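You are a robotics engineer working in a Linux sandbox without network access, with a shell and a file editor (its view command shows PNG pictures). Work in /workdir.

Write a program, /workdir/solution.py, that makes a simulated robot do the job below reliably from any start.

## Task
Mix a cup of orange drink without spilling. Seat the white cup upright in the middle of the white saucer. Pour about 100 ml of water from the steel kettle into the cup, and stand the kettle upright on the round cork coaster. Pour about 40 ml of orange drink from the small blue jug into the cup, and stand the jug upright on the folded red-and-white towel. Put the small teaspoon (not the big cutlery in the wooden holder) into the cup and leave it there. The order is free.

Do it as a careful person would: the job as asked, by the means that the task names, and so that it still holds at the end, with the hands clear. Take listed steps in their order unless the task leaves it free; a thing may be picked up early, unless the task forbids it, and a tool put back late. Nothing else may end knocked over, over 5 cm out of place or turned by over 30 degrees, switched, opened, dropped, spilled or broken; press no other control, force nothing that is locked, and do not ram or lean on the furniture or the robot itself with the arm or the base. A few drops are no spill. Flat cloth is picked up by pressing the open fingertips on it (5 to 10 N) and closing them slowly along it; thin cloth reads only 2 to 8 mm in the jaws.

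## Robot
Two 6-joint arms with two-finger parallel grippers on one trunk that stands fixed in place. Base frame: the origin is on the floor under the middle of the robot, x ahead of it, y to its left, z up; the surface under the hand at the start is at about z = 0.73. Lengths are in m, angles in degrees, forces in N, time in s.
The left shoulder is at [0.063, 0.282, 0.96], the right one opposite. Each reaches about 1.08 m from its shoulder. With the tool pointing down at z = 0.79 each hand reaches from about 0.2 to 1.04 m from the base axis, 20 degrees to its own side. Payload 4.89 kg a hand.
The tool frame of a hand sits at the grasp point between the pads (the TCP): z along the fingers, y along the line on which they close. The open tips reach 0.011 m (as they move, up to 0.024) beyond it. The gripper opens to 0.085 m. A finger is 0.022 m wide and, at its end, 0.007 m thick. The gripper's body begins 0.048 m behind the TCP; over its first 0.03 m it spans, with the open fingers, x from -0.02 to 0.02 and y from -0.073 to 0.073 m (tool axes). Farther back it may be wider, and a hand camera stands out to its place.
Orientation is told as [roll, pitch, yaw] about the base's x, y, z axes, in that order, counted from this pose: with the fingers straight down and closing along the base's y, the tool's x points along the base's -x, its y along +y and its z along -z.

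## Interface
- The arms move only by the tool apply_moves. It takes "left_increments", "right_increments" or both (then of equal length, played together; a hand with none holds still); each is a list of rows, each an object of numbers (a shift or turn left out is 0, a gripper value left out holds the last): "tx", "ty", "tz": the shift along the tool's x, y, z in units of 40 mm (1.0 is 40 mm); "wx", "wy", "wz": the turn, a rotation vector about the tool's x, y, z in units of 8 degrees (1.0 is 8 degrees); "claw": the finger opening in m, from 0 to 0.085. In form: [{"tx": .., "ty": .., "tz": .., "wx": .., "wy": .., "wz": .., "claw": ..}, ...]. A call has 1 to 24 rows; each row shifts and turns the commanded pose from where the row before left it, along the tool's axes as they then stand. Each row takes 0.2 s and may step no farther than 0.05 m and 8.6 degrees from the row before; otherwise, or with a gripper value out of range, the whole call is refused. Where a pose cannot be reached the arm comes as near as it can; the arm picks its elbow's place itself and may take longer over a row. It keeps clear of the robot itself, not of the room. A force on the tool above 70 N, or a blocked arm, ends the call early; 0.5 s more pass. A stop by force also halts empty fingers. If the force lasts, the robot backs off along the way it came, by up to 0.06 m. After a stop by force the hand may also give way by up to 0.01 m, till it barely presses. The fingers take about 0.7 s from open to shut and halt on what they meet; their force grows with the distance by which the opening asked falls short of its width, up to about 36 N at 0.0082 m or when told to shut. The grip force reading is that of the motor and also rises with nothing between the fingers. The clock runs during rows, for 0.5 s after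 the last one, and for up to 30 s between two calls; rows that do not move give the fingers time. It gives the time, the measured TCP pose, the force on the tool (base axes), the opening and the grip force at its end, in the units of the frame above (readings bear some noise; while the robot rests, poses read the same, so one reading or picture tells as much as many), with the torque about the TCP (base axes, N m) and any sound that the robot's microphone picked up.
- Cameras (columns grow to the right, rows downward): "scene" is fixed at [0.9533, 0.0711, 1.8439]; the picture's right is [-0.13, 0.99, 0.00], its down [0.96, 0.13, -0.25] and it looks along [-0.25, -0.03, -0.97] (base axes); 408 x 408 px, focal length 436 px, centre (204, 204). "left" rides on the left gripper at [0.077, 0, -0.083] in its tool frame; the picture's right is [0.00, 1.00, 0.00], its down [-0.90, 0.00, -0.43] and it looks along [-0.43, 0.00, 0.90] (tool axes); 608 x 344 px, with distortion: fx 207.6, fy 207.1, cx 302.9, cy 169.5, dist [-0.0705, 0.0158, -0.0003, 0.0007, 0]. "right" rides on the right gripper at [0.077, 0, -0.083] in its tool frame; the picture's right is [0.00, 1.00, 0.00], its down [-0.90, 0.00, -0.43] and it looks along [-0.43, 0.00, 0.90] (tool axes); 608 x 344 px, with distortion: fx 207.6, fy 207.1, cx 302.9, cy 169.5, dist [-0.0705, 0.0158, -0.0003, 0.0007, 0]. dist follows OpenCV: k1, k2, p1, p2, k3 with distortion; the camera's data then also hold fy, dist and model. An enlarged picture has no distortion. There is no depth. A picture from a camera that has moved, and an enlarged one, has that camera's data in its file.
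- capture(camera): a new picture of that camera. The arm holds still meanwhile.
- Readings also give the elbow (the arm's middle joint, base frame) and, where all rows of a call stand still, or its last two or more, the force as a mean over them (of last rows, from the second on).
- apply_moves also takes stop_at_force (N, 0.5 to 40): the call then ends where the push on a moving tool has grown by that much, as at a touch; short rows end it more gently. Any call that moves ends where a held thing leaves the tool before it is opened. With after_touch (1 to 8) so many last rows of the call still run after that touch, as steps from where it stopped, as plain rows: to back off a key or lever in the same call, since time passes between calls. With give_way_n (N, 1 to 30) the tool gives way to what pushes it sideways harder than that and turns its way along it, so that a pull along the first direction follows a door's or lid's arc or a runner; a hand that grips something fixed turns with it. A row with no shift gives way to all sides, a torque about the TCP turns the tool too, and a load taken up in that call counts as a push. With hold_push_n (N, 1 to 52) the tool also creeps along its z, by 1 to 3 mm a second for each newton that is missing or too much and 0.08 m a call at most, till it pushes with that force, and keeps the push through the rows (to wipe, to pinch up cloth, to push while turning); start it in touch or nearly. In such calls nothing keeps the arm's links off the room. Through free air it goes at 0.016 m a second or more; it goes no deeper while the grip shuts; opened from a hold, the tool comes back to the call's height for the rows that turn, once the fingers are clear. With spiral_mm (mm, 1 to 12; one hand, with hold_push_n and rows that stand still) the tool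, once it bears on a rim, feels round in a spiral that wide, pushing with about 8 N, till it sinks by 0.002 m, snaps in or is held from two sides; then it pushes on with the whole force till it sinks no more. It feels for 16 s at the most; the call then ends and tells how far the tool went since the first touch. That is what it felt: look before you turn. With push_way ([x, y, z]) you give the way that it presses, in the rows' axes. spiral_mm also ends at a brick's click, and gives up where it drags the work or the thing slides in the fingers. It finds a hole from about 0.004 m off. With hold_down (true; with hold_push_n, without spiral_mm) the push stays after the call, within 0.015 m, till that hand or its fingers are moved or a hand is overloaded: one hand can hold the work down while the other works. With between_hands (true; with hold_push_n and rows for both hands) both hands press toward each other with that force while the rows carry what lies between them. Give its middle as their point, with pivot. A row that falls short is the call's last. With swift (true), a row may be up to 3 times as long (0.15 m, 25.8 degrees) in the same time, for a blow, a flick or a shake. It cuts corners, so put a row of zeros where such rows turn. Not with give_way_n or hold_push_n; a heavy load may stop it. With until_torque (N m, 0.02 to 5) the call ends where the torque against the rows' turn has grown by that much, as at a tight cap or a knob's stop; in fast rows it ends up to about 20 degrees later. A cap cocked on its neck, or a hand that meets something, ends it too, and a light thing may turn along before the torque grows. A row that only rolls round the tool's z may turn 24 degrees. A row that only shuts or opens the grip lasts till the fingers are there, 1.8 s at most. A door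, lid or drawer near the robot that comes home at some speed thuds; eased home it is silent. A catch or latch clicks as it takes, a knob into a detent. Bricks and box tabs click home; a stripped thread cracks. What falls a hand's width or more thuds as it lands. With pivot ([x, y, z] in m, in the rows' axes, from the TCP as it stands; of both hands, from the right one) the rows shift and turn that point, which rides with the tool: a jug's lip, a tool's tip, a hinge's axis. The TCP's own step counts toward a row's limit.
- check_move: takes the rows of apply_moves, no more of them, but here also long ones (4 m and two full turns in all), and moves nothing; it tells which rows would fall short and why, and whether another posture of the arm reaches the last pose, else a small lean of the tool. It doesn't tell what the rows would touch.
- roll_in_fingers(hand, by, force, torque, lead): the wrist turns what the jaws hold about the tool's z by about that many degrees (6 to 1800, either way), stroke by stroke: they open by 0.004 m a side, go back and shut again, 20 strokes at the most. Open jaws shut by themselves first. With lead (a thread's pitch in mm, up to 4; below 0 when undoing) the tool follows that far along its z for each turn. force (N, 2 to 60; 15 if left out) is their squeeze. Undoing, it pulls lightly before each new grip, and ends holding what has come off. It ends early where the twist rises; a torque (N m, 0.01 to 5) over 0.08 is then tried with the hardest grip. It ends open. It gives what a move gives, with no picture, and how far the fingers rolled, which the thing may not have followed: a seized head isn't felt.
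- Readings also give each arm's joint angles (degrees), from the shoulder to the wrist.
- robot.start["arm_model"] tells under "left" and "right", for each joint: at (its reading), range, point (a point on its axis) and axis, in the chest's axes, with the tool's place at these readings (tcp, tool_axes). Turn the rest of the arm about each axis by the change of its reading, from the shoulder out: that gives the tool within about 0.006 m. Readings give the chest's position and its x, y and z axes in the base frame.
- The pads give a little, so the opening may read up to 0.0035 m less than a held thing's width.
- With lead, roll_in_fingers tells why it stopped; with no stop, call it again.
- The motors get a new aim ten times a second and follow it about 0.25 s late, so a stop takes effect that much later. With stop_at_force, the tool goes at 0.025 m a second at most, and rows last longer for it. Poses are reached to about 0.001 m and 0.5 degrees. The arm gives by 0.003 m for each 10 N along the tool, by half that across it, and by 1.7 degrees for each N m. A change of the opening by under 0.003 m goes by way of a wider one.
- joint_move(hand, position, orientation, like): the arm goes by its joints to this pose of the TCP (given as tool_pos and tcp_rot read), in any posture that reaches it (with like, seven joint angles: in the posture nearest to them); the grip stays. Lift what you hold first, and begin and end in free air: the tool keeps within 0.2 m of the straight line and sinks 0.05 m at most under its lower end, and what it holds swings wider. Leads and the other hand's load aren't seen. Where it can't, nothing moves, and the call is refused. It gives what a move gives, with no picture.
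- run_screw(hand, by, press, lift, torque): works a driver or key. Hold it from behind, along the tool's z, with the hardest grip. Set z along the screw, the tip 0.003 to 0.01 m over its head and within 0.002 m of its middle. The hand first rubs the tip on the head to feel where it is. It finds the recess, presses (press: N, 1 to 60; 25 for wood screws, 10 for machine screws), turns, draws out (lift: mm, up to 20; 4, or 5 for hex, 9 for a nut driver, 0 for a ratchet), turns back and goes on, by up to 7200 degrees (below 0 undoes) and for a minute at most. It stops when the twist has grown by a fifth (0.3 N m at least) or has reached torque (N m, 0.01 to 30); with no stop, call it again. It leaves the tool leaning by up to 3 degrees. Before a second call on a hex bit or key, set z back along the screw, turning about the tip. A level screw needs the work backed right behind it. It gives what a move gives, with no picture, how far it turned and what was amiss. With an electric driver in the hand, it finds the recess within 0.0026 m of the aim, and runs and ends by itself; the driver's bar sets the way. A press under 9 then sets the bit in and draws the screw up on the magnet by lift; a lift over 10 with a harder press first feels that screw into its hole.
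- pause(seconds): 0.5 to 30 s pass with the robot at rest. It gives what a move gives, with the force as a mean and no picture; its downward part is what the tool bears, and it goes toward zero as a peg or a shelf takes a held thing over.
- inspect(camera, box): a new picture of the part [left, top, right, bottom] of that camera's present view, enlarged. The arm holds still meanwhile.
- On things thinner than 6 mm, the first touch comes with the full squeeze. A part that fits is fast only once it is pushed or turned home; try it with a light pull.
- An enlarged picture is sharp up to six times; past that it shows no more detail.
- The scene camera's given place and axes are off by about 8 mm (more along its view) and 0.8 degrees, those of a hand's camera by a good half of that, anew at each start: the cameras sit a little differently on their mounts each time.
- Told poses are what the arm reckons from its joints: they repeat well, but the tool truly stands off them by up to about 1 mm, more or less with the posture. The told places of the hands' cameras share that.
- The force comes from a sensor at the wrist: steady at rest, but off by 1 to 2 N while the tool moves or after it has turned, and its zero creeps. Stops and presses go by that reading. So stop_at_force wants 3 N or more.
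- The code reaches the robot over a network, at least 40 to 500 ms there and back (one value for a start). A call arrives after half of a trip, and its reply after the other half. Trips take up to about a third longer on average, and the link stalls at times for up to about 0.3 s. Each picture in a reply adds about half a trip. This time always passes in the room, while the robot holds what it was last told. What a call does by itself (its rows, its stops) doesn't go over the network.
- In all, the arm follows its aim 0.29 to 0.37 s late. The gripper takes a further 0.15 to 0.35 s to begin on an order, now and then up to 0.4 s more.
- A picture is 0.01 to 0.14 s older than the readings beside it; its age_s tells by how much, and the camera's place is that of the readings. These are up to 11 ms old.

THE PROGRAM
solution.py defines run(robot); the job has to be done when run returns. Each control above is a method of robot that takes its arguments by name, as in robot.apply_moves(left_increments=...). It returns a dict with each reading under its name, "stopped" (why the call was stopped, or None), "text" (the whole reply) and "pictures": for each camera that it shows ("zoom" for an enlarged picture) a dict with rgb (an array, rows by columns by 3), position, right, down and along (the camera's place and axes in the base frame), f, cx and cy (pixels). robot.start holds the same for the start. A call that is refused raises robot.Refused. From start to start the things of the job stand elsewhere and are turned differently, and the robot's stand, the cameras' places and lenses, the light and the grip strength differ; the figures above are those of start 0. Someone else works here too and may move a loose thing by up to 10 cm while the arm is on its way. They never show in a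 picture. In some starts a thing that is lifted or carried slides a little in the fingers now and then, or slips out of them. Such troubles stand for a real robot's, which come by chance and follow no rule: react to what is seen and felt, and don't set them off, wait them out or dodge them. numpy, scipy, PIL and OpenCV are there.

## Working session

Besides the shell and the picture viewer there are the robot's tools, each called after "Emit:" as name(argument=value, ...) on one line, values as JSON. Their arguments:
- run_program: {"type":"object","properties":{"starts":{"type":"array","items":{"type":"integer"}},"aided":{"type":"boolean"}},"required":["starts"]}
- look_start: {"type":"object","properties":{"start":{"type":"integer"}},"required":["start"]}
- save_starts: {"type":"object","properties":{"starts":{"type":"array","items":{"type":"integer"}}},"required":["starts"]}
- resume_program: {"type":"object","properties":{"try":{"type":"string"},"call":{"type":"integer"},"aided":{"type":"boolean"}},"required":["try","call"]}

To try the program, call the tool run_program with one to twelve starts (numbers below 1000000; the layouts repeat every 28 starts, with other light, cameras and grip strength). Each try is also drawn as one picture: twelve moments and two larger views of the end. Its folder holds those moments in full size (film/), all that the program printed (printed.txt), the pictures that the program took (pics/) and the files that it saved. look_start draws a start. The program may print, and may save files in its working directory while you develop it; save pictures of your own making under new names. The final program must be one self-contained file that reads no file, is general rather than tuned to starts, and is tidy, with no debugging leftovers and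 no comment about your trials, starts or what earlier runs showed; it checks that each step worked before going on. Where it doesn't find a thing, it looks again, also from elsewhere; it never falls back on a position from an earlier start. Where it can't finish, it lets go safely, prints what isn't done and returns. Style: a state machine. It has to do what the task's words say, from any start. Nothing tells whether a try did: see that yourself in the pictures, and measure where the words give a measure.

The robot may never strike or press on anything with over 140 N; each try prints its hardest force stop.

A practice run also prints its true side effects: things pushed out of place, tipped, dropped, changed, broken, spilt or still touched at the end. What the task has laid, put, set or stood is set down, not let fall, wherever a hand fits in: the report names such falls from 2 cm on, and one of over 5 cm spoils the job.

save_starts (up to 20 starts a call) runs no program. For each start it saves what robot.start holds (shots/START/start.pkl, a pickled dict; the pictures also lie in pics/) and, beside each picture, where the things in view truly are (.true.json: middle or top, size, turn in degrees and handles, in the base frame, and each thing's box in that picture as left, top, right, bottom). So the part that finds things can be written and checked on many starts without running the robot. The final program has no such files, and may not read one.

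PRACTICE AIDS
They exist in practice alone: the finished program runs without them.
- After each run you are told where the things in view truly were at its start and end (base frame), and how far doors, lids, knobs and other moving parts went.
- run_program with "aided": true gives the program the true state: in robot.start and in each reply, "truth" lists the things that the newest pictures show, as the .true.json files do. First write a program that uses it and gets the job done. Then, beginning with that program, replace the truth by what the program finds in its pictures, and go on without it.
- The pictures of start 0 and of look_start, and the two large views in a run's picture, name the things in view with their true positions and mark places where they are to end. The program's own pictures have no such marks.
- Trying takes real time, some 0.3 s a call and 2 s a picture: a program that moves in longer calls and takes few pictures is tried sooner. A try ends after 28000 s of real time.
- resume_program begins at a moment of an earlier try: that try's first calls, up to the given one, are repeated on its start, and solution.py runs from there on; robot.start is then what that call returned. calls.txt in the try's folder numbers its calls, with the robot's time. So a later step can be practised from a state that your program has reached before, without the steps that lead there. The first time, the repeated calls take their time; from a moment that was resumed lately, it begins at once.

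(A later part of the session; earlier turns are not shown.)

```bash
cd /workdir && grep -h -A12 '"kettle switch"' start0/pics/*.true.json shots/*/pics/*.true.json 2>/dev/null | head -40; cat my/all.sh; grep -h "take .* kettle" runs/02*/log.txt | grep -v "z\[.*-\?0\. *-\?1\. \|z\[.* 1\.  *-\?0\.\]" | cut -c1-120; grep -l "take .*w0.04.* kettle" runs/02*/log.txt
```

```text
{"time_s": 0.0, "things": [{"name": "cup", "centre": [0.552, 0.265, 0.762], "size": [0.122, 0.092, 0.064], "yaw": -90.0, "tilt": 0, "foot_top_z": [0.73, 0.794], "box": [223, 79, 283, 129]}, {"name": "saucer", "top": [0.726, 0.245, 0.735], "size": [0.075, 0.075], "yaw": -144.0}, {"name": "electric kettle", "centre": [0.891, -0.002, 0.831], "size": [0.247, 0.174, 0.203], "yaw": 14.0, "tilt": 0, "foot_top_z": [0.73, 0.933], "handles": [[0.997, 0.024, 0.845]], "box": [98, 185, 204, 291]}, {"name": "coaster", "centre": [0.664, -0.213, 0.733], "size": [0.1, 0.1, 0.006], "yaw": -160.0, "tilt": 0, "foot_top_z": [0.73, 0.736], "box": [58, 130, 99, 168]}, {"name": "milk jug", "centre": [0.576, 0.005, 0.78], "size": [0.115, 0.075, 0.1], "yaw": 140.0, "tilt": 0, "foot_top_z": [0.73, 0.83], "handles": [[0.535, 0.039, 0.794]], "box": [95, 95, 157, 146]}, {"name": "folded tea towel", "centre": [0.466, -0.207, 0.738], "size": [0.158, 0.164, 0.017], "yaw": -91.0, "tilt": 0, "foot_top_z": [0.729, 0.747], "box": [-12, 13, 91, 103]}, {"name": "teaspoon", "centre": [0.466, 0.114, 0.737], "size": [0.14, 0.029, 0.014], "yaw": -90.0, "tilt": 0, "foot_top_z": [0.73, 0.744], "handles": [[0.466, 0.133, 0.737]], "box": [148, 51, 216, 68]}, {"name": "kettle lid", "centre": [0.857, -0.011, 0.924], "handles": [[0.858, -0.011, 0.935]], "moves": "turns", "axis": [-0.25, 0.97, 0.0], "pivot": [0.909, 0.002, 0.925], "now": -0.0, "shut_open":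 [0.0, 82.0], "box": [97, 246, 150, 285]}, {"name": "kettle switch", "centre": [0.946, 0.012, 0.929], "handles": [[0.956, 0.014, 0.933]], "moves": "turns", "axis": [-0.25, 0.97, 0.0], "pivot": [0.93, 0.007, 0.927], "now": -0.0, "shut_open": [0.0, 14.0]}, {"name": "saucer", "centre": [0.726, 0.245, 0.741], "size": [0.146, 0.146, 0.022], "yaw": -144.0, "tilt": 0, "foot_top_z": [0.73, 0.752], "box": [225, 147, 283, 199]}]}
--
{"time_s": 0.0, "things": [{"name": "cup", "centre": [0.552, 0.265, 0.762], "size": [0.122, 0.092, 0.064], "yaw": -90.0, "tilt": 0, "foot_top_z": [0.73, 0.794], "box": [469, 71, 548, 126]}, {"name": "saucer", "top": [0.726, 0.245, 0.735], "size": [0.075, 0.075], "yaw": -144.0}, {"name": "electric kettle", "centre": [0.891, -0.002, 0.831], "size": [0.247, 0.174, 0.203], "yaw": 14.0, "tilt": 0, "foot_top_z": [0.73, 0.933], "handles": [[0.997, 0.024, 0.845]], "box": [309, 188, 392, 317]}, {"name": "coaster", "centre": [0.664, -0.213, 0.733], "size": [0.1, 0.1, 0.006], "yaw": -160.0, "tilt": 0, "foot_top_z": [0.73, 0.736], "box": [236, 124, 282, 167]}, {"name": "milk jug", "centre": [0.576, 0.005, 0.78], "size": [0.115, 0.075, 0.1], "yaw": 140.0, "tilt": 0, "foot_top_z": [0.73, 0.83], "handles": [[0.535, 0.039, 0.794]], "box": [340, 83, 400, 142]}, {"name": "folded tea towel", "centre": [0.466, -0.207, 0.738], "size": [0.158, 0.164, 0.017], "yaw": -91.0, "tilt": 0, "foot_top_z": [0.729, 0.747], "box": [202, -10, 296, 92]}, {"name": "teaspoon", "centre": [0.466, 0.114, 0.737], "size": [0.14, 0.029, 0.014], "yaw": -90.0, "tilt": 0, "foot_top_z": [0.73, 0.744], "handles": [[0.466, 0.133, 0.737]], "box": [391, 37, 462, 57]}, {"name": "kettle lid", "centre": [0.857, -0.011, 0.924], "handles": [[0.858, -0.011, 0.935]], "moves": "turns", "axis": [-0.25, 0.97, 0.0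], "pivot": [0.909, 0.002, 0.925], "now": -0.0, "shut_open": [0.0, 82.0], "box": [331, 259, 390, 304]}, {"name": "kettle switch", "centre": [0.946, 0.012, 0.929], "handles": [[0.956, 0.014, 0.933]], "moves": "turns", "axis": [-0.25, 0.97, 0.0], "pivot": [0.93, 0.007, 0.927], "now": -0.0, "shut_open": [0.0, 14.0], "box": [362, 309, 372, 318]}, {"name": "saucer", "centre": [0.726, 0.245, 0.741], "size": [0.146, 0.146, 0.022], "yaw": -144.0, "tilt": 0, "foot_top_z": [0.73, 0.752], "box": [426, 144, 488, 201]}]}
--
{"time_s": 0.0, "things": [{"name": "cup", "centre": [0.552, 0.265, 0.762], "size": [0.122, 0.092, 0.064], "yaw": -90.0, "tilt": 0, "foot_top_z": [0.73, 0.794], "box": [198, 272, 228, 313]}, {"name": "saucer", "top": [0.726, 0.245, 0.735], "size": [0.075, 0.075], "yaw": -144.0}, {"name": "electric kettle", "centre": [0.891, -0.002, 0.831], "size": [0.247, 0.174, 0.203], "yaw": 14.0, "tilt": 0, "foot_top_z": [0.73, 0.933], "handles": [[0.997, 0.024, 0.845]], "box": [50, 185, 142, 240]}, {"name": "coaster", "centre": [0.664, -0.213, 0.733], "size": [0.1, 0.1, 0.006], "yaw": -160.0, "tilt": 0, "foot_top_z": [0.73, 0.736], "box": [156, 141, 183, 168]}, {"name": "milk jug", "centre": [0.576, 0.005, 0.78], "size": [0.115, 0.075, 0.1], "yaw": 140.0, "tilt": 0, "foot_top_z": [0.73, 0.83], "handles": [[0.535, 0.039, 0.794]], "box": [183, 195, 214, 221]}, {"name": "folded tea towel", "centre": [0.466, -0.207, 0.738], "size": [0.158, 0.164, 0.017], "yaw": -91.0, "tilt": 0, "foot_top_z": [0.729, 0.747], "box": [202, 130, 250, 174]}, {"name": "teaspoon", "centre": [0.466, 0.114, 0.737], "size": [0.14, 0.029, 0.014], "yaw": -90.0, "tilt": 0, "foot_top_z": [0.73, 0.744], "handles": [[0.466, 0.133, 0.737]], "box": [229, 222, 237, 264]}, {"name": "kettle lid", "centre": [0.857, -0.011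, 0.924], "handles": [[0.858, -0.011, 0.935]], "moves": "turns", "axis": [-0.25, 0.97, 0.0], "pivot": [0.909, 0.002, 0.925], "now": -0.0, "shut_open": [0.0, 82.0], "box": [78, 185, 118, 222]}, {"name": "kettle switch", "centre": [0.946, 0.012, 0.929], "handles": [[0.956, 0.014, 0.933]], "moves": "turns", "axis": [-0.25, 0.97, 0.0], "pivot": [0.93, 0.007, 0.927], "now": -0.0, "shut_open": [0.0, 14.0], "box": [60, 209, 73, 217]}, {"name": "saucer", "centre": [0.726, 0.245, 0.741], "size": [0.146, 0.146, 0.022], "yaw": -144.0, "tilt": 0, "foot_top_z": [0.73, 0.752], "box": [135, 266, 180, 313]}]}
--
{"time_s": 0.0, "things": [{"name": "cup", "centre": [0.606, 0.205, 0.762], "size": [0.122, 0.092, 0.064], "yaw": -7.0, "tilt": 0, "foot_top_z": [0.73, 0.794], "box": [130, 44, 198, 124]}, {"name": "saucer", "top": [0.801, 0.239, 0.735], "size": [0.075, 0.075], "yaw": -123.0}, {"name": "electric kettle", "centre": [0.943, -0.101, 0.831], "size": [0.247, 0.174, 0.203], "yaw": 125.0, "tilt": 0, "foot_top_z": [0.73, 0.933], "handles": [[0.881, -0.012, 0.845]], "box": [-11, 204, 131, 319]}, {"name": "coaster", "centre": [0.712, -0.297, 0.733], "size": [0.1, 0.1, 0.006], "yaw": 149.0, "tilt": 0, "foot_top_z": [0.73, 0.736], "box": [-7, 144, -2, 161]}, {"name": "milk jug", "centre": [0.7, 0.059, 0.78], "size": [0.115, 0.075, 0.1], "yaw": -93.0, "tilt": 0, "foot_top_z": [0.73, 0.83], "handles": [[0.698, 0.005, 0.794]], "box": [64, 121, 147, 169]}, {"name": "folded tea towel", "centre": [0.47, -0.071, 0.738], "size": [0.158, 0.164, 0.017], "yaw": -53.0, "tilt": 0, "foot_top_z": [0.729, 0.747], "box": [-14, -11, 67, 75]}, {"name": "teaspoon", "centre": [0.401, 0.123, 0.737], "size": [0.14, 0.029, 0.014], "yaw": -70.0, "tilt": 0, "foot_top_z": [0.73, 0.744], "handles": [[0.394, 0.141, 0.737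]]}, {"name": "silver sachet", "centre": [0.737, 0.398, 0.733], "corners": [[0.795, 0.357, 0.732], [0.796, 0.437, 0.732], [0.679, 0.439, 0.733], [0.678, 0.359, 0.732]], "top_z": 0.737, "box": [265, 122, 306, 176]}, {"name": "kettle switch", "centre": [0.911, -0.055, 0.929], "handles": [[0.905, -0.047, 0.933]], "moves": "turns", "axis": [-0.82, -0.57, 0.0], "pivot": [0.921, -0.069, 0.927], "now": -0.0, "shut_open": [0.0, 14.0], "box": [8, 281, 33, 296]}, {"name": "kettle lid", "centre": [0.963, -0.13, 0.924], "handles": [[0.963, -0.13, 0.935]], "moves": "turns", "axis": [-0.82, -0.57, 0.0], "pivot": [0.933, -0.086, 0.925], "now": -0.0, "shut_open": [0.0, 82.0], "box": [-11, 285, 37, 323]}, {"name": "saucer", "centre": [0.801, 0.239, 0.741], "size": [0.146, 0.146, 0.022], "yaw": -123.0, "tilt": 0, "foot_top_z": [0.73, 0.752], "box": [180, 150, 248, 209]}, {"name": "car leaflet", "centre": [0.759, -0.502, 0.729], "corners": [[0.917, -0.592, 0.73], [0.896, -0.383, 0.729], [0.601, -0.412, 0.729], [0.622, -0.621, 0.729]], "top_z": 0.73, "own_corners": [[0.896, -0.383, 0.729], [0.601, -0.412, 0.729], [0.622, -0.621, 0.729], [0.917, -0.592, 0.73]], "lies_open": 1.0}]}
--
{"time_s": 0.0, "things": [{"name": "cup", "centre": [0.606, 0.205, 0.762], "size": [0.122, 0.092, 0.064], "yaw": -7.0, "tilt": 0, "foot_top_z": [0.73, 0.794], "box": [529, 41, 618, 118]}, {"name": "saucer", "top": [0.801, 0.239, 0.735], "size": [0.075, 0.075], "yaw": -123.0}, {"name": "electric kettle", "centre": [0.943, -0.101, 0.831], "size": [0.247, 0.174, 0.203], "yaw": 125.0, "tilt": 0, "foot_top_z": [0.73, 0.933], "handles": [[0.881, -0.012, 0.845]], "box": [321, 199, 453, 310]}, {"name": "coaster", "centre": [0.712, -0.297, 0.733], "size": [0.1, 0.1, 0.006], "yaw": 149.0, "tilt": 0, "foot_top_z": [0.73,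 0.736], "box": [264, 109, 313, 156]}, {"name": "milk jug", "centre": [0.7, 0.059, 0.78], "size": [0.115, 0.075, 0.1], "yaw": -93.0, "tilt": 0, "foot_top_z": [0.73, 0.83], "handles": [[0.698, 0.005, 0.794]], "box": [446, 114, 524, 160]}, {"name": "folded tea towel", "centre": [0.47, -0.071, 0.738], "size": [0.158, 0.164, 0.017], "yaw": -53.0, "tilt": 0, "foot_top_z": [0.729, 0.747], "box": [360, -12, 483, 67]}, {"name": "teaspoon", "centre": [0.401, 0.123, 0.737], "size": [0.14, 0.029, 0.014], "yaw": -70.0, "tilt": 0, "foot_top_z": [0.73, 0.744], "handles": [[0.394, 0.141, 0.737]]}, {"name": "silver sachet", "centre": [0.737, 0.398, 0.733], "corners": [[0.795, 0.357, 0.732], [0.796, 0.437, 0.732], [0.679, 0.439, 0.733], [0.678, 0.359, 0.732]], "top_z": 0.737, "box": [562, 120, 615, 170]}, {"name": "kettle switch", "centre": [0.911, -0.055, 0.929], "handles": [[0.905, -0.047, 0.933]], "moves": "turns", "axis": [-0.82, -0.57, 0.0], "pivot": [0.921, -0.069, 0.927], "now": -0.0, "shut_open": [0.0, 14.0]}, {"name": "kettle lid", "centre": [0.963, -0.13, 0.924], "handles": [[0.963, -0.13, 0.935]], "moves": "turns", "axis": [-0.82, -0.57, 0.0], "pivot": [0.933, -0.086, 0.925], "now": -0.0, "shut_open": [0.0, 82.0], "box": [348, 276, 411, 315]}, {"name": "saucer", "centre": [0.801, 0.239, 0.741], "size": [0.146, 0.146, 0.022], "yaw": -123.0, "tilt": 0, "foot_top_z": [0.73, 0.752], "box": [490, 144, 554, 201]}, {"name": "car leaflet", "centre": [0.759, -0.502, 0.729], "corners": [[0.917, -0.592, 0.73], [0.896, -0.383, 0.729], [0.601, -0.412, 0.729], [0.622, -0.621, 0.729]], "top_z": 0.73, "own_corners": [[0.896, -0.383, 0.729], [0.601, -0.412, 0.729], [0.622, -0.621, 0.729], [0.917, -0.592, 0.73]], "lies_open": 1.0, "box": [127, 76, 257, 212]}]}
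--
{"time_s": 0.0, "things": [{"name": "cup", "centre": [0.606, 0.205, 0.762], "size": [0.122, 0.092, 0.064], "yaw": -7.0, "tilt": 0, "foot_top_z": [0.73, 0.794], "box": [275, 182, 311, 228]}, {"name": "saucer", "top": [0.801, 0.239, 0.735], "size": [0.075, 0.075], "yaw": -123.0}, {"name": "electric kettle", "centre": [0.943, -0.101, 0.831], "size": [0.247, 0.174, 0.203], "yaw": 125.0, "tilt": 0, "foot_top_z": [0.73, 0.933], "handles": [[0.881, -0.012, 0.845]], "box": [146, 311, 237, 403]}, {"name": "coaster", "centre": [0.712, -0.297, 0.733], "size": [0.1, 0.1, 0.006], "yaw": 149.0, "tilt": 0, "foot_top_z": [0.73, 0.736], "box": [91, 251, 129, 289]}, {"name": "milk jug", "centre": [0.7, 0.059, 0.78], "size": [0.115, 0.075, 0.1], "yaw": -93.0, "tilt": 0, "foot_top_z": [0.73, 0.83], "handles": [[0.698, 0.005, 0.794]], "box": [222, 228, 269, 261]}, {"name": "folded tea towel", "centre": [0.47, -0.071, 0.738], "size": [0.158, 0.164, 0.017], "yaw": -53.0, "tilt": 0, "foot_top_z": [0.729, 0.747], "box": [146, 141, 223, 213]}, {"name": "teaspoon", "centre": [0.401, 0.123, 0.737], "size": [0.14, 0.029, 0.014], "yaw": -70.0, "tilt": 0, "foot_top_z": [0.73, 0.744], "handles": [[0.394, 0.141, 0.737]], "box": [227, 137, 269, 158]}, {"name": "silver sachet", "centre": [0.737, 0.398, 0.733], "corners": [[0.795, 0.357, 0.732], [0.796, 0.437, 0.732], [0.679, 0.439, 0.733], [0.678, 0.359, 0.732]], "top_z": 0.737, "box": [349, 225, 388, 271]}, {"name": "kettle switch", "centre": [0.911, -0.055, 0.929], "handles": [[0.905, -0.047, 0.933]], "moves": "turns", "axis": [-0.82, -0.57, 0.0], "pivot": [0.921, -0.069, 0.927], "now": -0.0, "shut_open": [0.0, 14.0], "box": [205, 326, 221, 343]}, {"name": "kettle lid", "centre": [0.963, -0.13, 0.924], "handles": [[0.963, -0.13, 0.935]], "moves": "turns",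 "axis": [-0.82, -0.57, 0.0], "pivot": [0.933, -0.086, 0.925], "now": -0.0, "shut_open": [0.0, 82.0], "box": [153, 340, 205, 395]}, {"name": "saucer", "centre": [0.801, 0.239, 0.741], "size": [0.146, 0.146, 0.022], "yaw": -123.0, "tilt": 0, "foot_top_z": [0.73, 0.752], "box": [289, 250, 345, 307]}, {"name": "car leaflet", "centre": [0.759, -0.502, 0.729], "corners": [[0.917, -0.592, 0.73], [0.896, -0.383, 0.729], [0.601, -0.412, 0.729], [0.622, -0.621, 0.729]], "top_z": 0.73, "own_corners": [[0.896, -0.383, 0.729], [0.601, -0.412, 0.729], [0.622, -0.621, 0.729], [0.917, -0.592, 0.73]], "lies_open": 1.0, "box": [0, 235, 80, 366]}]}
--
{"time_s": 0.0, "things": [{"name": "cup", "centre": [0.644, 0.203, 0.762], "size": [0.122, 0.092, 0.064], "yaw": -139.0, "tilt": 0, "foot_top_z": [0.73, 0.794], "box": [295, 147, 341, 197]}, {"name": "saucer", "top": [0.856, 0.075, 0.735], "size": [0.075, 0.075], "yaw": -163.0}, {"name": "electric kettle", "centre": [0.944, -0.248, 0.831], "size": [0.247, 0.174, 0.203], "yaw": -103.0, "tilt": 0, "foot_top_z": [0.73, 0.933], "handles": [[0.919, -0.354, 0.845]], "box": [73, 228, 189, 325]}, {"name": "coaster", "centre": [0.755, -0.214, 0.733], "size": [0.1, 0.1, 0.006], "yaw": -90.0, "tilt": 0, "foot_top_z": [0.73, 0.736], "box": [138, 185, 175, 216]}, {"name": "milk jug", "centre": [0.659, -0.116, 0.78], "size": [0.115, 0.075, 0.1], "yaw": -98.0, "tilt": 0, "foot_top_z": [0.73, 0.83], "handles": [[0.652, -0.169, 0.794]], "box": [139, 157, 201, 202]}, {"name": "folded tea towel", "centre": [0.489, -0.343, 0.738], "size": [0.158, 0.164, 0.017], "yaw": 87.0, "tilt": 0, "foot_top_z": [0.729, 0.747], "box": [6, 52, 113, 135]}, {"name": "teaspoon", "centre": [0.453, 0.153, 0.737], "size": [0.14, 0.029, 0.014], "yaw": 146.0, "tilt": 0, "foot_top_z":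 [0.73, 0.744], "handles": [[0.469, 0.142, 0.737]], "box": [271, 39, 313, 104]}, {"name": "kettle switch", "centre": [0.931, -0.304, 0.929], "handles": [[0.929, -0.313, 0.933]], "moves": "turns", "axis": [0.97, -0.23, 0.0], "pivot": [0.935, -0.287, 0.927], "now": -0.0, "shut_open": [0.0, 14.0]}, {"name": "kettle lid", "centre": [0.952, -0.214, 0.924], "handles": [[0.952, -0.215, 0.935]], "moves": "turns", "axis": [0.97, -0.23, 0.0], "pivot": [0.94, -0.266, 0.925], "now": -0.0, "shut_open": [0.0, 82.0], "box": [146, 312, 158, 329]}]}
--
{"time_s": 0.0, "things": [{"name": "cup", "centre": [0.644, 0.203, 0.762], "size": [0.122, 0.092, 0.064], "yaw": -139.0, "tilt": 0, "foot_top_z": [0.73, 0.794], "box": [457, 149, 511, 198]}, {"name": "saucer", "top": [0.856, 0.075, 0.735], "size": [0.075, 0.075], "yaw": -163.0}, {"name": "electric kettle", "centre": [0.944, -0.248, 0.831], "size": [0.247, 0.174, 0.203], "yaw": -103.0, "tilt": 0, "foot_top_z": [0.73, 0.933], "handles": [[0.919, -0.354, 0.845]], "box": [219, 235, 322, 326]}, {"name": "coaster", "centre": [0.755, -0.214, 0.733], "size": [0.1, 0.1, 0.006], "yaw": -90.0, "tilt": 0, "foot_top_z": [0.73, 0.736], "box": [269, 185, 310, 220]}, {"name": "milk jug", "centre": [0.659, -0.116, 0.78], "size": [0.115, 0.075, 0.1], "yaw": -98.0, "tilt": 0, "foot_top_z": [0.73, 0.83], "handles": [[0.652, -0.169, 0.794]], "box": [307, 158, 368, 206]}, {"name": "folded tea towel", "centre": [0.489, -0.343, 0.738], "size": [0.158, 0.164, 0.017], "yaw": 87.0, "tilt": 0, "foot_top_z": [0.729, 0.747], "box": [172, 40, 262, 133]}, {"name": "teaspoon", "centre": [0.453, 0.153, 0.737], "size": [0.14, 0.029, 0.014], "yaw": 146.0, "tilt": 0, "foot_top_z": [0.73, 0.744], "handles": [[0.469, 0.142, 0.737]], "box": [445, 37, 511, 106]}, {"name": "kettle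 switch", "centre": [0.931, -0.304, 0.929], "handles": [[0.929, -0.313, 0.933]], "moves": "turns", "axis": [0.97, -0.23, 0.0], "pivot": [0.935, -0.287, 0.927], "now": -0.0, "shut_open": [0.0, 14.0]}, {"name": "kettle lid", "centre": [0.952, -0.214, 0.924], "handles": [[0.952, -0.215, 0.935]], "moves": "turns", "axis": [0.97, -0.23, 0.0], "pivot": [0.94, -0.266, 0.925], "now": -0.0, "shut_open": [0.0, 82.0], "box": [288, 314, 306, 319]}]}
< truncated lines 16-29 >
...: "cup", "centre": [0.644, 0.371, 0.762], "size": [0.122, 0.092, 0.064], "yaw": 118.0, "tilt": 0, "foot_top_z": [0.73, 0.794], "box": [293, 179, 340, 218]}, {"name": "saucer", "top": [0.838, 0.256, 0.735], "size": [0.075, 0.075], "yaw": 18.0}, {"name": "electric kettle", "centre": [0.953, -0.025, 0.831], "size": [0.247, 0.174, 0.203], "yaw": -94.0, "tilt": 0, "foot_top_z": [0.73, 0.933], "handles": [[0.946, -0.133, 0.845]], "box": [74, 280, 196, 360]}, {"name": "coaster", "centre": [0.732, -0.173, 0.733], "size": [0.1, 0.1, 0.006], "yaw": -2.0, "tilt": 0, "foot_top_z": [0.73, 0.736], "box": [71, 201, 113, 241]}, {"name": "milk jug", "centre": [0.621, 0.139, 0.78], "size": [0.115, 0.075, 0.1], "yaw": -146.0, "tilt": 0, "foot_top_z": [0.73, 0.83], "handles": [[0.577, 0.108, 0.794]], "box": [208, 158, 241, 204]}, {"name": "folded tea towel", "centre": [0.544, -0.216, 0.738], "size": [0.158, 0.164, 0.017], "yaw": 66.0, "tilt": 0, "foot_top_z": [0.729, 0.747], "box": [43, 110, 126, 187]}, {"name": "teaspoon", "centre": [0.479, 0.109, 0.737], "size": [0.14, 0.029, 0.014], "yaw": 123.0, "tilt": 0, "foot_top_z": [0.73, 0.744], "handles": [[0.49, 0.093, 0.737]], "box": [189, 118, 237, 146]}, {"name": "silver sachet", "centre": [0.787, 0.398, 0.733], "corners": [[0.845, 0.357, 0.732], [0.846, 0.437, 0.732], [0.729, 0.439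, 0.733], [0.728, 0.359, 0.732]], "top_z": 0.737, "box": [306, 234, 341, 285]}, {"name": "saucer", "centre": [0.838, 0.256, 0.741], "size": [0.146, 0.146, 0.022], "yaw": 18.0, "tilt": 0, "foot_top_z": [0.73, 0.752], "box": [234, 245, 296, 307]}, {"name": "kettle switch", "centre": [0.949, -0.081, 0.929], "handles": [[0.948, -0.091, 0.933]], "moves": "turns", "axis": [1.0, -0.06, 0.0], "pivot": [0.95, -0.064, 0.927], "now": -0.0, "shut_open": [0.0, 14.0], "box": [92, 307, 110, 318]}, {"name": "kettle lid", "centre": [0.955, 0.01, 0.924], "handles": [[0.955, 0.01, 0.935]], "moves": "turns", "axis": [1.0, -0.06, 0.0], "pivot": [0.951, -0.043, 0.925], "now": -0.0, "shut_open": [0.0, 82.0], "box": [118, 291, 176, 348]}]}
--
{"time_s": 0.0, "things": [{"name": "cup", "centre": [0.704, 0.317, 0.762], "size": [0.122, 0.092, 0.064], "yaw": -78.0, "tilt": 0, "foot_top_z": [0.73, 0.794], "box": [276, 159, 329, 201]}, {"name": "saucer", "top": [0.77, 0.08, 0.735], "size": [0.075, 0.075], "yaw": 50.0}, {"name": "electric kettle", "centre": [1.02, -0.226, 0.831], "size": [0.247, 0.174, 0.203], "yaw": -48.0, "tilt": 0, "foot_top_z": [0.73, 0.933], "handles": [[1.092, -0.308, 0.845]], "box": [60, 230, 168, 306]}, {"name": "coaster", "centre": [0.773, -0.236, 0.733], "size": [0.1, 0.1, 0.006], "yaw": 115.0, "tilt": 0, "foot_top_z": [0.73, 0.736], "box": [79, 176, 117, 208]}, {"name": "milk jug", "centre": [0.576, -0.071, 0.78], "size": [0.115, 0.075, 0.1], "yaw": 19.0, "tilt": 0, "foot_top_z": [0.73, 0.83], "handles": [[0.627, -0.054, 0.794]], "box": [67, 95, 138, 153]}, {"name": "folded tea towel", "centre": [0.537, -0.314, 0.738], "size": [0.158, 0.164, 0.017], "yaw": -104.0, "tilt": 0, "foot_top_z": [0.729, 0.747], "box": [-9, 60, 67, 143]}, {"name": "teaspoon", "centre": [0.477, 0.141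, 0.737], "size": [0.14, 0.029, 0.014], "yaw": 120.0, "tilt": 0, "foot_top_z": [0.73, 0.744], "handles": [[0.487, 0.124, 0.737]], "box": [188, 46, 242, 89]}, {"name": "kettle lid", "centre": [0.997, -0.2, 0.924], "handles": [[0.997, -0.201, 0.935]], "moves": "turns", "axis": [0.75, 0.66, 0.0], "pivot": [1.032, -0.24, 0.925], "now": -0.0, "shut_open": [0.0, 82.0]}, {"name": "kettle switch", "centre": [1.058, -0.269, 0.929], "handles": [[1.064, -0.276, 0.933]], "moves": "turns", "axis": [0.75, 0.66, 0.0], "pivot": [1.046, -0.256, 0.927], "now": -0.0, "shut_open": [0.0, 14.0]}]}
--
{"time_s": 0.0, "things": [{"name": "cup", "centre": [0.704, 0.317, 0.762], "size": [0.122, 0.092, 0.064], "yaw": -78.0, "tilt": 0, "foot_top_z": [0.73, 0.794], "box": [554, 113, 615, 162]}, {"name": "saucer", "top": [0.77, 0.08, 0.735], "size": [0.075, 0.075], "yaw": 50.0}, {"name": "electric kettle", "centre": [1.02, -0.226, 0.831], "size": [0.247, 0.174, 0.203], "yaw": -48.0, "tilt": 0, "foot_top_z": [0.73, 0.933], "handles": [[1.092, -0.308, 0.845]], "box": [269, 212, 370, 320]}, {"name": "coaster", "centre": [0.773, -0.236, 0.733], "size": [0.1, 0.1, 0.006], "yaw": 115.0, "tilt": 0, "foot_top_z": [0.73, 0.736], "box": [286, 138, 334, 182]}, {"name": "milk jug", "centre": [0.576, -0.071, 0.78], "size": [0.115, 0.075, 0.1], "yaw": 19.0, "tilt": 0, "foot_top_z": [0.73, 0.83], "handles": [[0.627, -0.054, 0.794]], "box": [386, 6, 460, 97]}, {"name": "folded tea towel", "centre": [0.537, -0.314, 0.738], "size": [0.158, 0.164, 0.017], "yaw": -104.0, "tilt": 0, "foot_top_z": [0.729, 0.747], "box": [215, -12, 323, 92]}, {"name": "teaspoon", "centre": [0.477, 0.141, 0.737], "size": [0.14, 0.029, 0.014], "yaw": 120.0, "tilt": 0, "foot_top_z": [0.73, 0.744], "handles": [[0.487, 0.124, 0.737]], "box": [496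, -7, 553, 24]}, {"name": "kettle lid", "centre": [0.997, -0.2, 0.924], "handles": [[0.997, -0.201, 0.935]], "moves": "turns", "axis": [0.75, 0.66, 0.0], "pivot": [1.032, -0.24, 0.925], "now": -0.0, "shut_open": [0.0, 82.0], "box": [302, 295, 360, 323]}, {"name": "kettle switch", "centre": [1.058, -0.269, 0.929], "handles": [[1.064, -0.276, 0.933]], "moves": "turns", "axis": [0.75, 0.66, 0.0], "pivot": [1.046, -0.256, 0.927], "now": -0.0, "shut_open": [0.0, 14.0]}]}
--
{"time_s": 0.0, "things": [{"name": "cup", "centre": [0.704, 0.317, 0.762], "size": [0.122, 0.092, 0.064], "yaw": -78.0, "tilt": 0, "foot_top_z": [0.73, 0.794], "box": [201, 301, 223, 329]}, {"name": "saucer", "top": [0.77, 0.08, 0.735], "size": [0.075, 0.075], "yaw": 50.0}, {"name": "electric kettle", "centre": [1.02, -0.226, 0.831], "size": [0.247, 0.174, 0.203], "yaw": -48.0, "tilt": 0, "foot_top_z": [0.73, 0.933], "handles": [[1.092, -0.308, 0.845]], "box": [62, 207, 128, 249]}, {"name": "coaster", "centre": [0.773, -0.236, 0.733], "size": [0.1, 0.1, 0.006], "yaw": 115.0, "tilt": 0, "foot_top_z": [0.73, 0.736], "box": [140, 195, 161, 215]}, {"name": "milk jug", "centre": [0.576, -0.071, 0.78], "size": [0.115, 0.075, 0.1], "yaw": 19.0, "tilt": 0, "foot_top_z": [0.73, 0.83], "handles": [[0.627, -0.054, 0.794]], "box": [192, 207, 213, 227]}, {"name": "folded tea towel", "centre": [0.537, -0.314, 0.738], "size": [0.158, 0.164, 0.017], "yaw": -104.0, "tilt": 0, "foot_top_z": [0.729, 0.747], "box": [171, 156, 208, 190]}, {"name": "teaspoon", "centre": [0.477, 0.141, 0.737], "size": [0.14, 0.029, 0.014], "yaw": 120.0, "tilt": 0, "foot_top_z": [0.73, 0.744], "handles": [[0.487, 0.124, 0.737]], "box": [227, 244, 252, 263]}, {"name": "kettle lid", "centre": [0.997, -0.2, 0.924], "handles": [[0.997, -0.201, 0.935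]], "moves": "turns", "axis": [0.75, 0.66, 0.0], "pivot": [1.032, -0.24, 0.925], "now": -0.0, "shut_open": [0.0, 82.0], "box": [78, 212, 106, 238]}, {"name": "kettle switch", "centre": [1.058, -0.269, 0.929], "handles": [[1.064, -0.276, 0.933]], "moves": "turns", "axis": [0.75, 0.66, 0.0], "pivot": [1.046, -0.256, 0.927], "now": -0.0, "shut_open": [0.0, 14.0], "box": [67, 211, 76, 218]}]}
--
{"time_s": 0.0, "things": [{"name": "cup", "centre": [0.557, 0.265, 0.762], "size": [0.122, 0.092, 0.064], "yaw": -90.0, "tilt": 0, "foot_top_z": [0.73, 0.794], "box": [236, 81, 307, 138]}, {"name": "saucer", "top": [0.704, 0.263, 0.735], "size": [0.075, 0.075], "yaw": 85.0}, {"name": "electric kettle", "centre": [0.953, -0.007, 0.831], "size": [0.247, 0.174, 0.203], "yaw": 161.0, "tilt": 0, "foot_top_z": [0.73, 0.933], "handles": [[0.85, 0.028, 0.845]], "box": [129, 234, 192, 294]}, {"name": "coaster", "centre": [0.729, -0.247, 0.733], "size": [0.1, 0.1, 0.006], "yaw": -39.0, "tilt": 0, "foot_top_z": [0.73, 0.736], "box": [47, 163, 91, 200]}, {"name": "milk jug", "centre": [0.681, 0.093, 0.78], "size": [0.115, 0.075, 0.1], "yaw": -46.0, "tilt": 0, "foot_top_z": [0.73, 0.83], "handles": [[0.717, 0.054, 0.794]], "box": [163, 146, 217, 199]}, {"name": "folded tea towel", "centre": [0.502, -0.216, 0.738], "size": [0.158, 0.164, 0.017], "yaw": 74.0, "tilt": 0, "foot_top_z": [0.729, 0.747], "box": [-11, 23, 80, 130]}, {"name": "teaspoon", "centre": [0.471, 0.412, 0.737], "size": [0.14, 0.029, 0.014], "yaw": -150.0, "tilt": 0, "foot_top_z": [0.73, 0.744], "handles": [[0.488, 0.422, 0.737]], "box": [335, 14, 373, 92]}, {"name": "saucer", "centre": [0.704, 0.263, 0.741], "size": [0.146, 0.146, 0.022], "yaw": 85.0, "tilt": 0, "foot_top_z": [0.73, 0.752], "box": [242, 145, 311, 206]}, {"name":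 "kettle switch", "centre": [0.899, 0.011, 0.929], "handles": [[0.889, 0.014, 0.933]], "moves": "turns", "axis": [-0.32, -0.95, 0.0], "pivot": [0.915, 0.005, 0.927], "now": -0.0, "shut_open": [0.0, 14.0]}, {"name": "silver sachet", "centre": [0.787, 0.398, 0.733], "corners": [[0.845, 0.357, 0.732], [0.846, 0.437, 0.732], [0.729, 0.439, 0.733], [0.728, 0.359, 0.732]], "top_z": 0.737, "box": [318, 184, 356, 225]}, {"name": "kettle lid", "centre": [0.986, -0.019, 0.924], "handles": [[0.985, -0.019, 0.935]], "moves": "turns", "axis": [-0.32, -0.95, 0.0], "pivot": [0.935, -0.002, 0.925], "now": -0.0, "shut_open": [0.0, 82.0], "box": [144, 338, 154, 347]}]}
--
{"time_s": 0.0, "things": [{"name": "cup", "centre": [0.557, 0.265, 0.762], "size": [0.122, 0.092, 0.064], "yaw": -90.0, "tilt": 0, "foot_top_z": [0.73, 0.794], "box": [483, 63, 569, 122]}, {"name": "saucer", "top": [0.704, 0.263, 0.735], "size": [0.075, 0.075], "yaw": 85.0}, {"name": "electric kettle", "centre": [0.953, -0.007, 0.831], "size": [0.247, 0.174, 0.203], "yaw": 161.0, "tilt": 0, "foot_top_z": [0.73, 0.933], "handles": [[0.85, 0.028, 0.845]], "box": [310, 225, 398, 323]}, {"name": "coaster", "centre": [0.729, -0.247, 0.733], "size": [0.1, 0.1, 0.006], "yaw": -39.0, "tilt": 0, "foot_top_z": [0.73, 0.736], "box": [225, 150, 270, 192]}, {"name": "milk jug", "centre": [0.681, 0.093, 0.78], "size": [0.115, 0.075, 0.1], "yaw": -46.0, "tilt": 0, "foot_top_z": [0.73, 0.83], "handles": [[0.717, 0.054, 0.794]], "box": [392, 131, 459, 184]}, {"name": "folded tea towel", "centre": [0.502, -0.216, 0.738], "size": [0.158, 0.164, 0.017], "yaw": 74.0, "tilt": 0, "foot_top_z": [0.729, 0.747], "box": [203, -8, 304, 113]}, {"name": "teaspoon", "centre": [0.471, 0.412, 0.737], "size": [0.14, 0.029, 0.014], "yaw": -150.0, "tilt":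 0, "foot_top_z": [0.73, 0.744], "handles": [[0.488, 0.422, 0.737]], "box": [592, -9, 622, 78]}, {"name": "saucer", "centre": [0.704, 0.263, 0.741], "size": [0.146, 0.146, 0.022], "yaw": 85.0, "tilt": 0, "foot_top_z": [0.73, 0.752], "box": [447, 129, 514, 192]}, {"name": "kettle switch", "centre": [0.899, 0.011, 0.929], "handles": [[0.889, 0.014, 0.933]], "moves": "turns", "axis": [-0.32, -0.95, 0.0], "pivot": [0.915, 0.005, 0.927], "now": -0.0, "shut_open": [0.0, 14.0], "box": [373, 296, 389, 311]}, {"name": "silver sachet", "centre": [0.787, 0.398, 0.733], "corners": [[0.845, 0.357, 0.732], [0.846, 0.437, 0.732], [0.729, 0.439, 0.733], [0.728, 0.359, 0.732]], "top_z": 0.737, "box": [489, 169, 540, 210]}, {"name": "kettle lid", "centre": [0.986, -0.019, 0.924], "handles": [[0.985, -0.019, 0.935]], "moves": "turns", "axis": [-0.32, -0.95, 0.0], "pivot": [0.935, -0.002, 0.925], "now": -0.0, "shut_open": [0.0, 82.0], "box": [350, 311, 384, 333]}]}
--
export OMP_NUM_THREADS=1 OPENBLAS_NUM_THREADS=1
(timeout 560 python my/fake.py $(seq 0 13) > /tmp/a.txt 2>&1 & timeout 560 python my/fake.py $(seq 14 27) > /tmp/b.txt 2>&1; wait); cat /tmp/a.txt /tmp/b.txt | cut -c1-330
 496.4 #251 take right w0.0459 F[-2.7  3.8  1.8] z[ 0.489  0.208 -0.847] kettle [ 0.935 -0.177  0.73 ] y-13 t0.0 err[ 3 
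 566.2 #257 take left w0.0508 F[ 3.2 -2.1  1. ] z[ 0.209  0.588 -0.781] kettle [0.955 0.013 0.73 ] y-94 t0.0 err[2 0 1] 
 442.3 #234 take right w0.0488 F[1.8 4.1 2. ] z[ 0.457  0.407 -0.791] kettle [ 0.998 -0.2    0.73 ] y-49 t0.0 err[ 4 -1 
 434.1 #252 take right w0.0391 F[ 0.  -0.1  0.6] z[ 0.259  0.    -0.966] kettle [ 0.854 -0.165  0.73 ] y-12 t0.0 err[0 0
 722.9 #417 take right w0.038 F[ 1.2 -0.6  0. ] z[ 0.  0. -1.] kettle [ 0.695 -0.06   0.73 ] y-91 t0.0 err[-4  1  0] dy1
 580.1 #254 take right w0.0465 F[-4.4  2.6  0.8] z[ 0.489  0.208 -0.847] kettle [ 0.921 -0.107  0.73 ] y-12 t0.0 err[ 6 
 395.9 #241 take left w0.0432 F[-0.1 -0.7 -0.4] z[ 0.5    0.    -0.866] kettle [ 0.856 -0.012  0.73 ] y14 t0.0 err[0 0 1
 432.2 #253 take right w0.0396 F[-0.4  1.9  2. ] z[ 0.5    0.    -0.866] kettle [ 0.855 -0.017  0.73 ] y-7 t0.0 err[ 0 -
 424.2 #248 take right w0.0432 F[1.  2.7 0. ] z[ 0.5    0.    -0.866] kettle [ 0.932 -0.187  0.73 ] y-15 t0.0 err[ 0 -2 
 589.6 #285 take left w0.0472 F[ 1.2 -1.  -0.1] z[ 0.236  0.407 -0.882] kettle [0.848 0.014 0.73 ] y-175 t0.0 err[0 0 1]
 612.2 #289 take right w0.0391 F[-0.8  0.   0.7] z[ 0.259  0.    -0.966] kettle [ 0.854 -0.166  0.73 ] y-12 t0.0 err[1 1
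 373.1 #197 take right w0.0485 F[3.9 3.8 2.5] z[ 0.457  0.407 -0.791] kettle [ 0.954 -0.108  0.73 ] y-40 t0.0 err[2 1 0]
 586.5 #236 take right w0.0499 F[ 4.3 -1.   2.1] z[ 0.209 -0.588 -0.781] kettle [ 1.017 -0.147  0.73 ] y89 t0.0
 347.9 #191 take right w0.0491 F[-0.6  0.6  0.4] z[ 0.457  0.407 -0.791] kettle [ 0.941 -0.094  0.73 ] y-23 t0.0
 394.2 #207 take left w0.0381 F[ 0.7 -1.   0.1] z[ 0.  0. -1.] kettle [0.849 0.015 0.73 ] y-174 t0.0
 431.4 #205 take right w0.0381 F[-2.5 -0.8  0.6] z[ 0.  0. -1.] kettle [ 0.901 -0.143  0.73 ] y-95 t0.0
 441.6 #228 take right w0.038 F[-0.5 -0.1 -0.1] z[-0.342  0.    -0.94 ] kettle [ 1.016 -0.125  0.73 ] y-173 t0.0
runs/020_start11/log.txt
runs/020_start19/log.txt
runs/021_start28/log.txt
runs/021_start29/log.txt
runs/021_start40/log.txt
runs/021_start48/log.txt
runs/021_start53/log.txt
runs/022_start66/log.txt
runs/022_start71/log.txt
```

```bash
cd /workdir && echo spot; grep -h " spot .* teaspoon" runs/02*/log.txt | awk '{print $4,$5,$6}' | sort | uniq -c | awk '{printf "%s:%s/%s ",substr($2,1,1),$3,$4}'; echo; echo glance; grep -h " glance " runs/02*/log.txt | awk '{a[$6]=a[$6]" "substr($4,1,1)$5} END{for(k in a) print k,a[k]}' | cut -c1-700; echo; grep -h "missing \[" runs/02*/log.txt | sed 's/.*missing//' | sort | uniq -c
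```

```text
spot
F:0.19/0.17 F:0.19/0.32 F:0.2/0.16 F:0.2/0.17 F:0.2/0.35 F:0.21/0.34 F:0.21/0.37 F:0.21/0.41 F:0.22/0.12 F:0.22/0.16 F:0.22/0.37 F:0.22/0.44 F:0.22/0.49 F:0.23/0.17 F:0.24/0.35 F:0.24/0.36 F:0.24/0.37 F:0.25/0.33 F:0.25/0.47 F:0.28/0.11 F:0.32/0.16 F:0.33/0.16 F:0.34/0.17 F:0.35/0.14 F:0.35/0.15 F:0.37/0.15 F:0.37/0.16 F:0.37/0.18 F:0.39/0.19 F:0.39/0.21 F:0.39/0.22 F:0.4/0.15 F:0.4/0.17 F:0.4/0.19 F:0.4/0.2 F:0.4/0.21 F:0.4/0.23 F:0.41/0.19 T:0.48/0.57 T:0.48/0.58 T:0.49/0.68 T:0.5/0.62 T:0.5/0.74 T:0.51/0.62 T:0.53/0.46 T:0.59/0.65 T:0.61/0.63 T:0.62/0.49 T:0.62/0.82 T:0.63/0.59 T:0.65/0.54 T:0.65/0.64 T:0.65/0.66 T:0.65/0.68 T:0.66/0.56 T:0.66/0.74 T:0.66/0.78 T:0.69/0.54 T:0.69/0.72 T:0.7/0.62 T:0.7/0.73 T:0.7/0.74 T:0.7/0.76 T:0.71/0.7 T:0.71/0.73 T:0.72/0.72 T:0.72/0.77 T:0.73/0.79 T:0.74/0.72 T:0.74/0.77 T:0.74/0.81 
glance
kettle  T0.55 T0.57 T0.62 T0.56 T0.59 T0.62 T0.6 T0.61 T0.59 T0.58 T0.61 T0.53 T0.58 T0.54 T0.5 T0.6 T0.57 T0.51 T0.52 T0.53 T0.57 T0.56 T0.63 T0.59 T0.64 T0.62 T0.53 T0.53 T0.58 T0.55 T0.59 T0.57 T0.57 T0.54 T0.53 T0.52 T0.56 T0.53 T0.54 T0.58 T0.58 T0.55 T0.63 T0.57 T0.61 T0.62 T0.58 T0.54 T0.6 T0.59 T0.58 T0.63 T0.53 T0.54 T0.56 T0.57 T0.61 T0.48 T0.59 T0.62 T0.67 T0.52 T0.54 T0.55 T0.69 T0.62 T0.57 T0.54 T0.58 T0.57
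teaspoon  T0.72 T0.7 T0.75 T0.87 T0.76 T0.7 T0.75 T0.81 T0.64 T0.75 T0.63 T0.63 T0.68 T0.74 T0.87 T0.88 T0.65 T0.54 T0.67 T0.72 T0.65 T0.7 T0.47 T0.69 T0.83 T0.73 T0.69 T0.88 T0.63 T0.85 T0.81 T0.68 T0.79 T0.77
jug  T0.76 T0.74 T0.74 T0.7 T0.66 T0.76 T0.71 T0.7 T0.64 T0.74 T0.58 T0.79 T0.91 T0.67 T0.7 T0.84 T0.74 T0.7 T0.75 T0.66 T0.8 T0.64 T0.75 T0.74 T0.71 T0.73 T0.75 T0.66 T0.84 T0.7 T0.73 T0.86 T0.65 T0.71 T0.83 T0.54 T0.78 T0.69 T0.64 T0.54 T0.74 T0.61 T0.73 T0.7 T0.65
cup  Trim0.77 Trim0.81 Trim0.81 Trim0.83 Trim0.88 Trim0.78 Trim0.79 Trim0.77 Trim0.85 Trim0.83 Trim0.77 Trim0.83 Trim0.78 Trim0.80 Frim0.34 Trim0.80 Frim0.27 Trim0.81 Trim0.81 Trim0.81 Trim0.89 Trim0.80 Frim0.32 Trim0.84 Trim0.83 Trim0.79 Trim0.73 Trim0.88 Frim0.35 Trim0.76 Trim0.78 Trim0.81 Trim0.82 Trim0.81 Trim0.79 Trim0.78 Trim0.77 Trim0.84 Trim0.69 Trim0.78 Trim0.78

      3  ['cutlery holder', 'teaspoon']
      6  ['cutlery holder']
     10  ['jug']
      2  ['kettle']
      9  ['teaspoon']
     61  []
```

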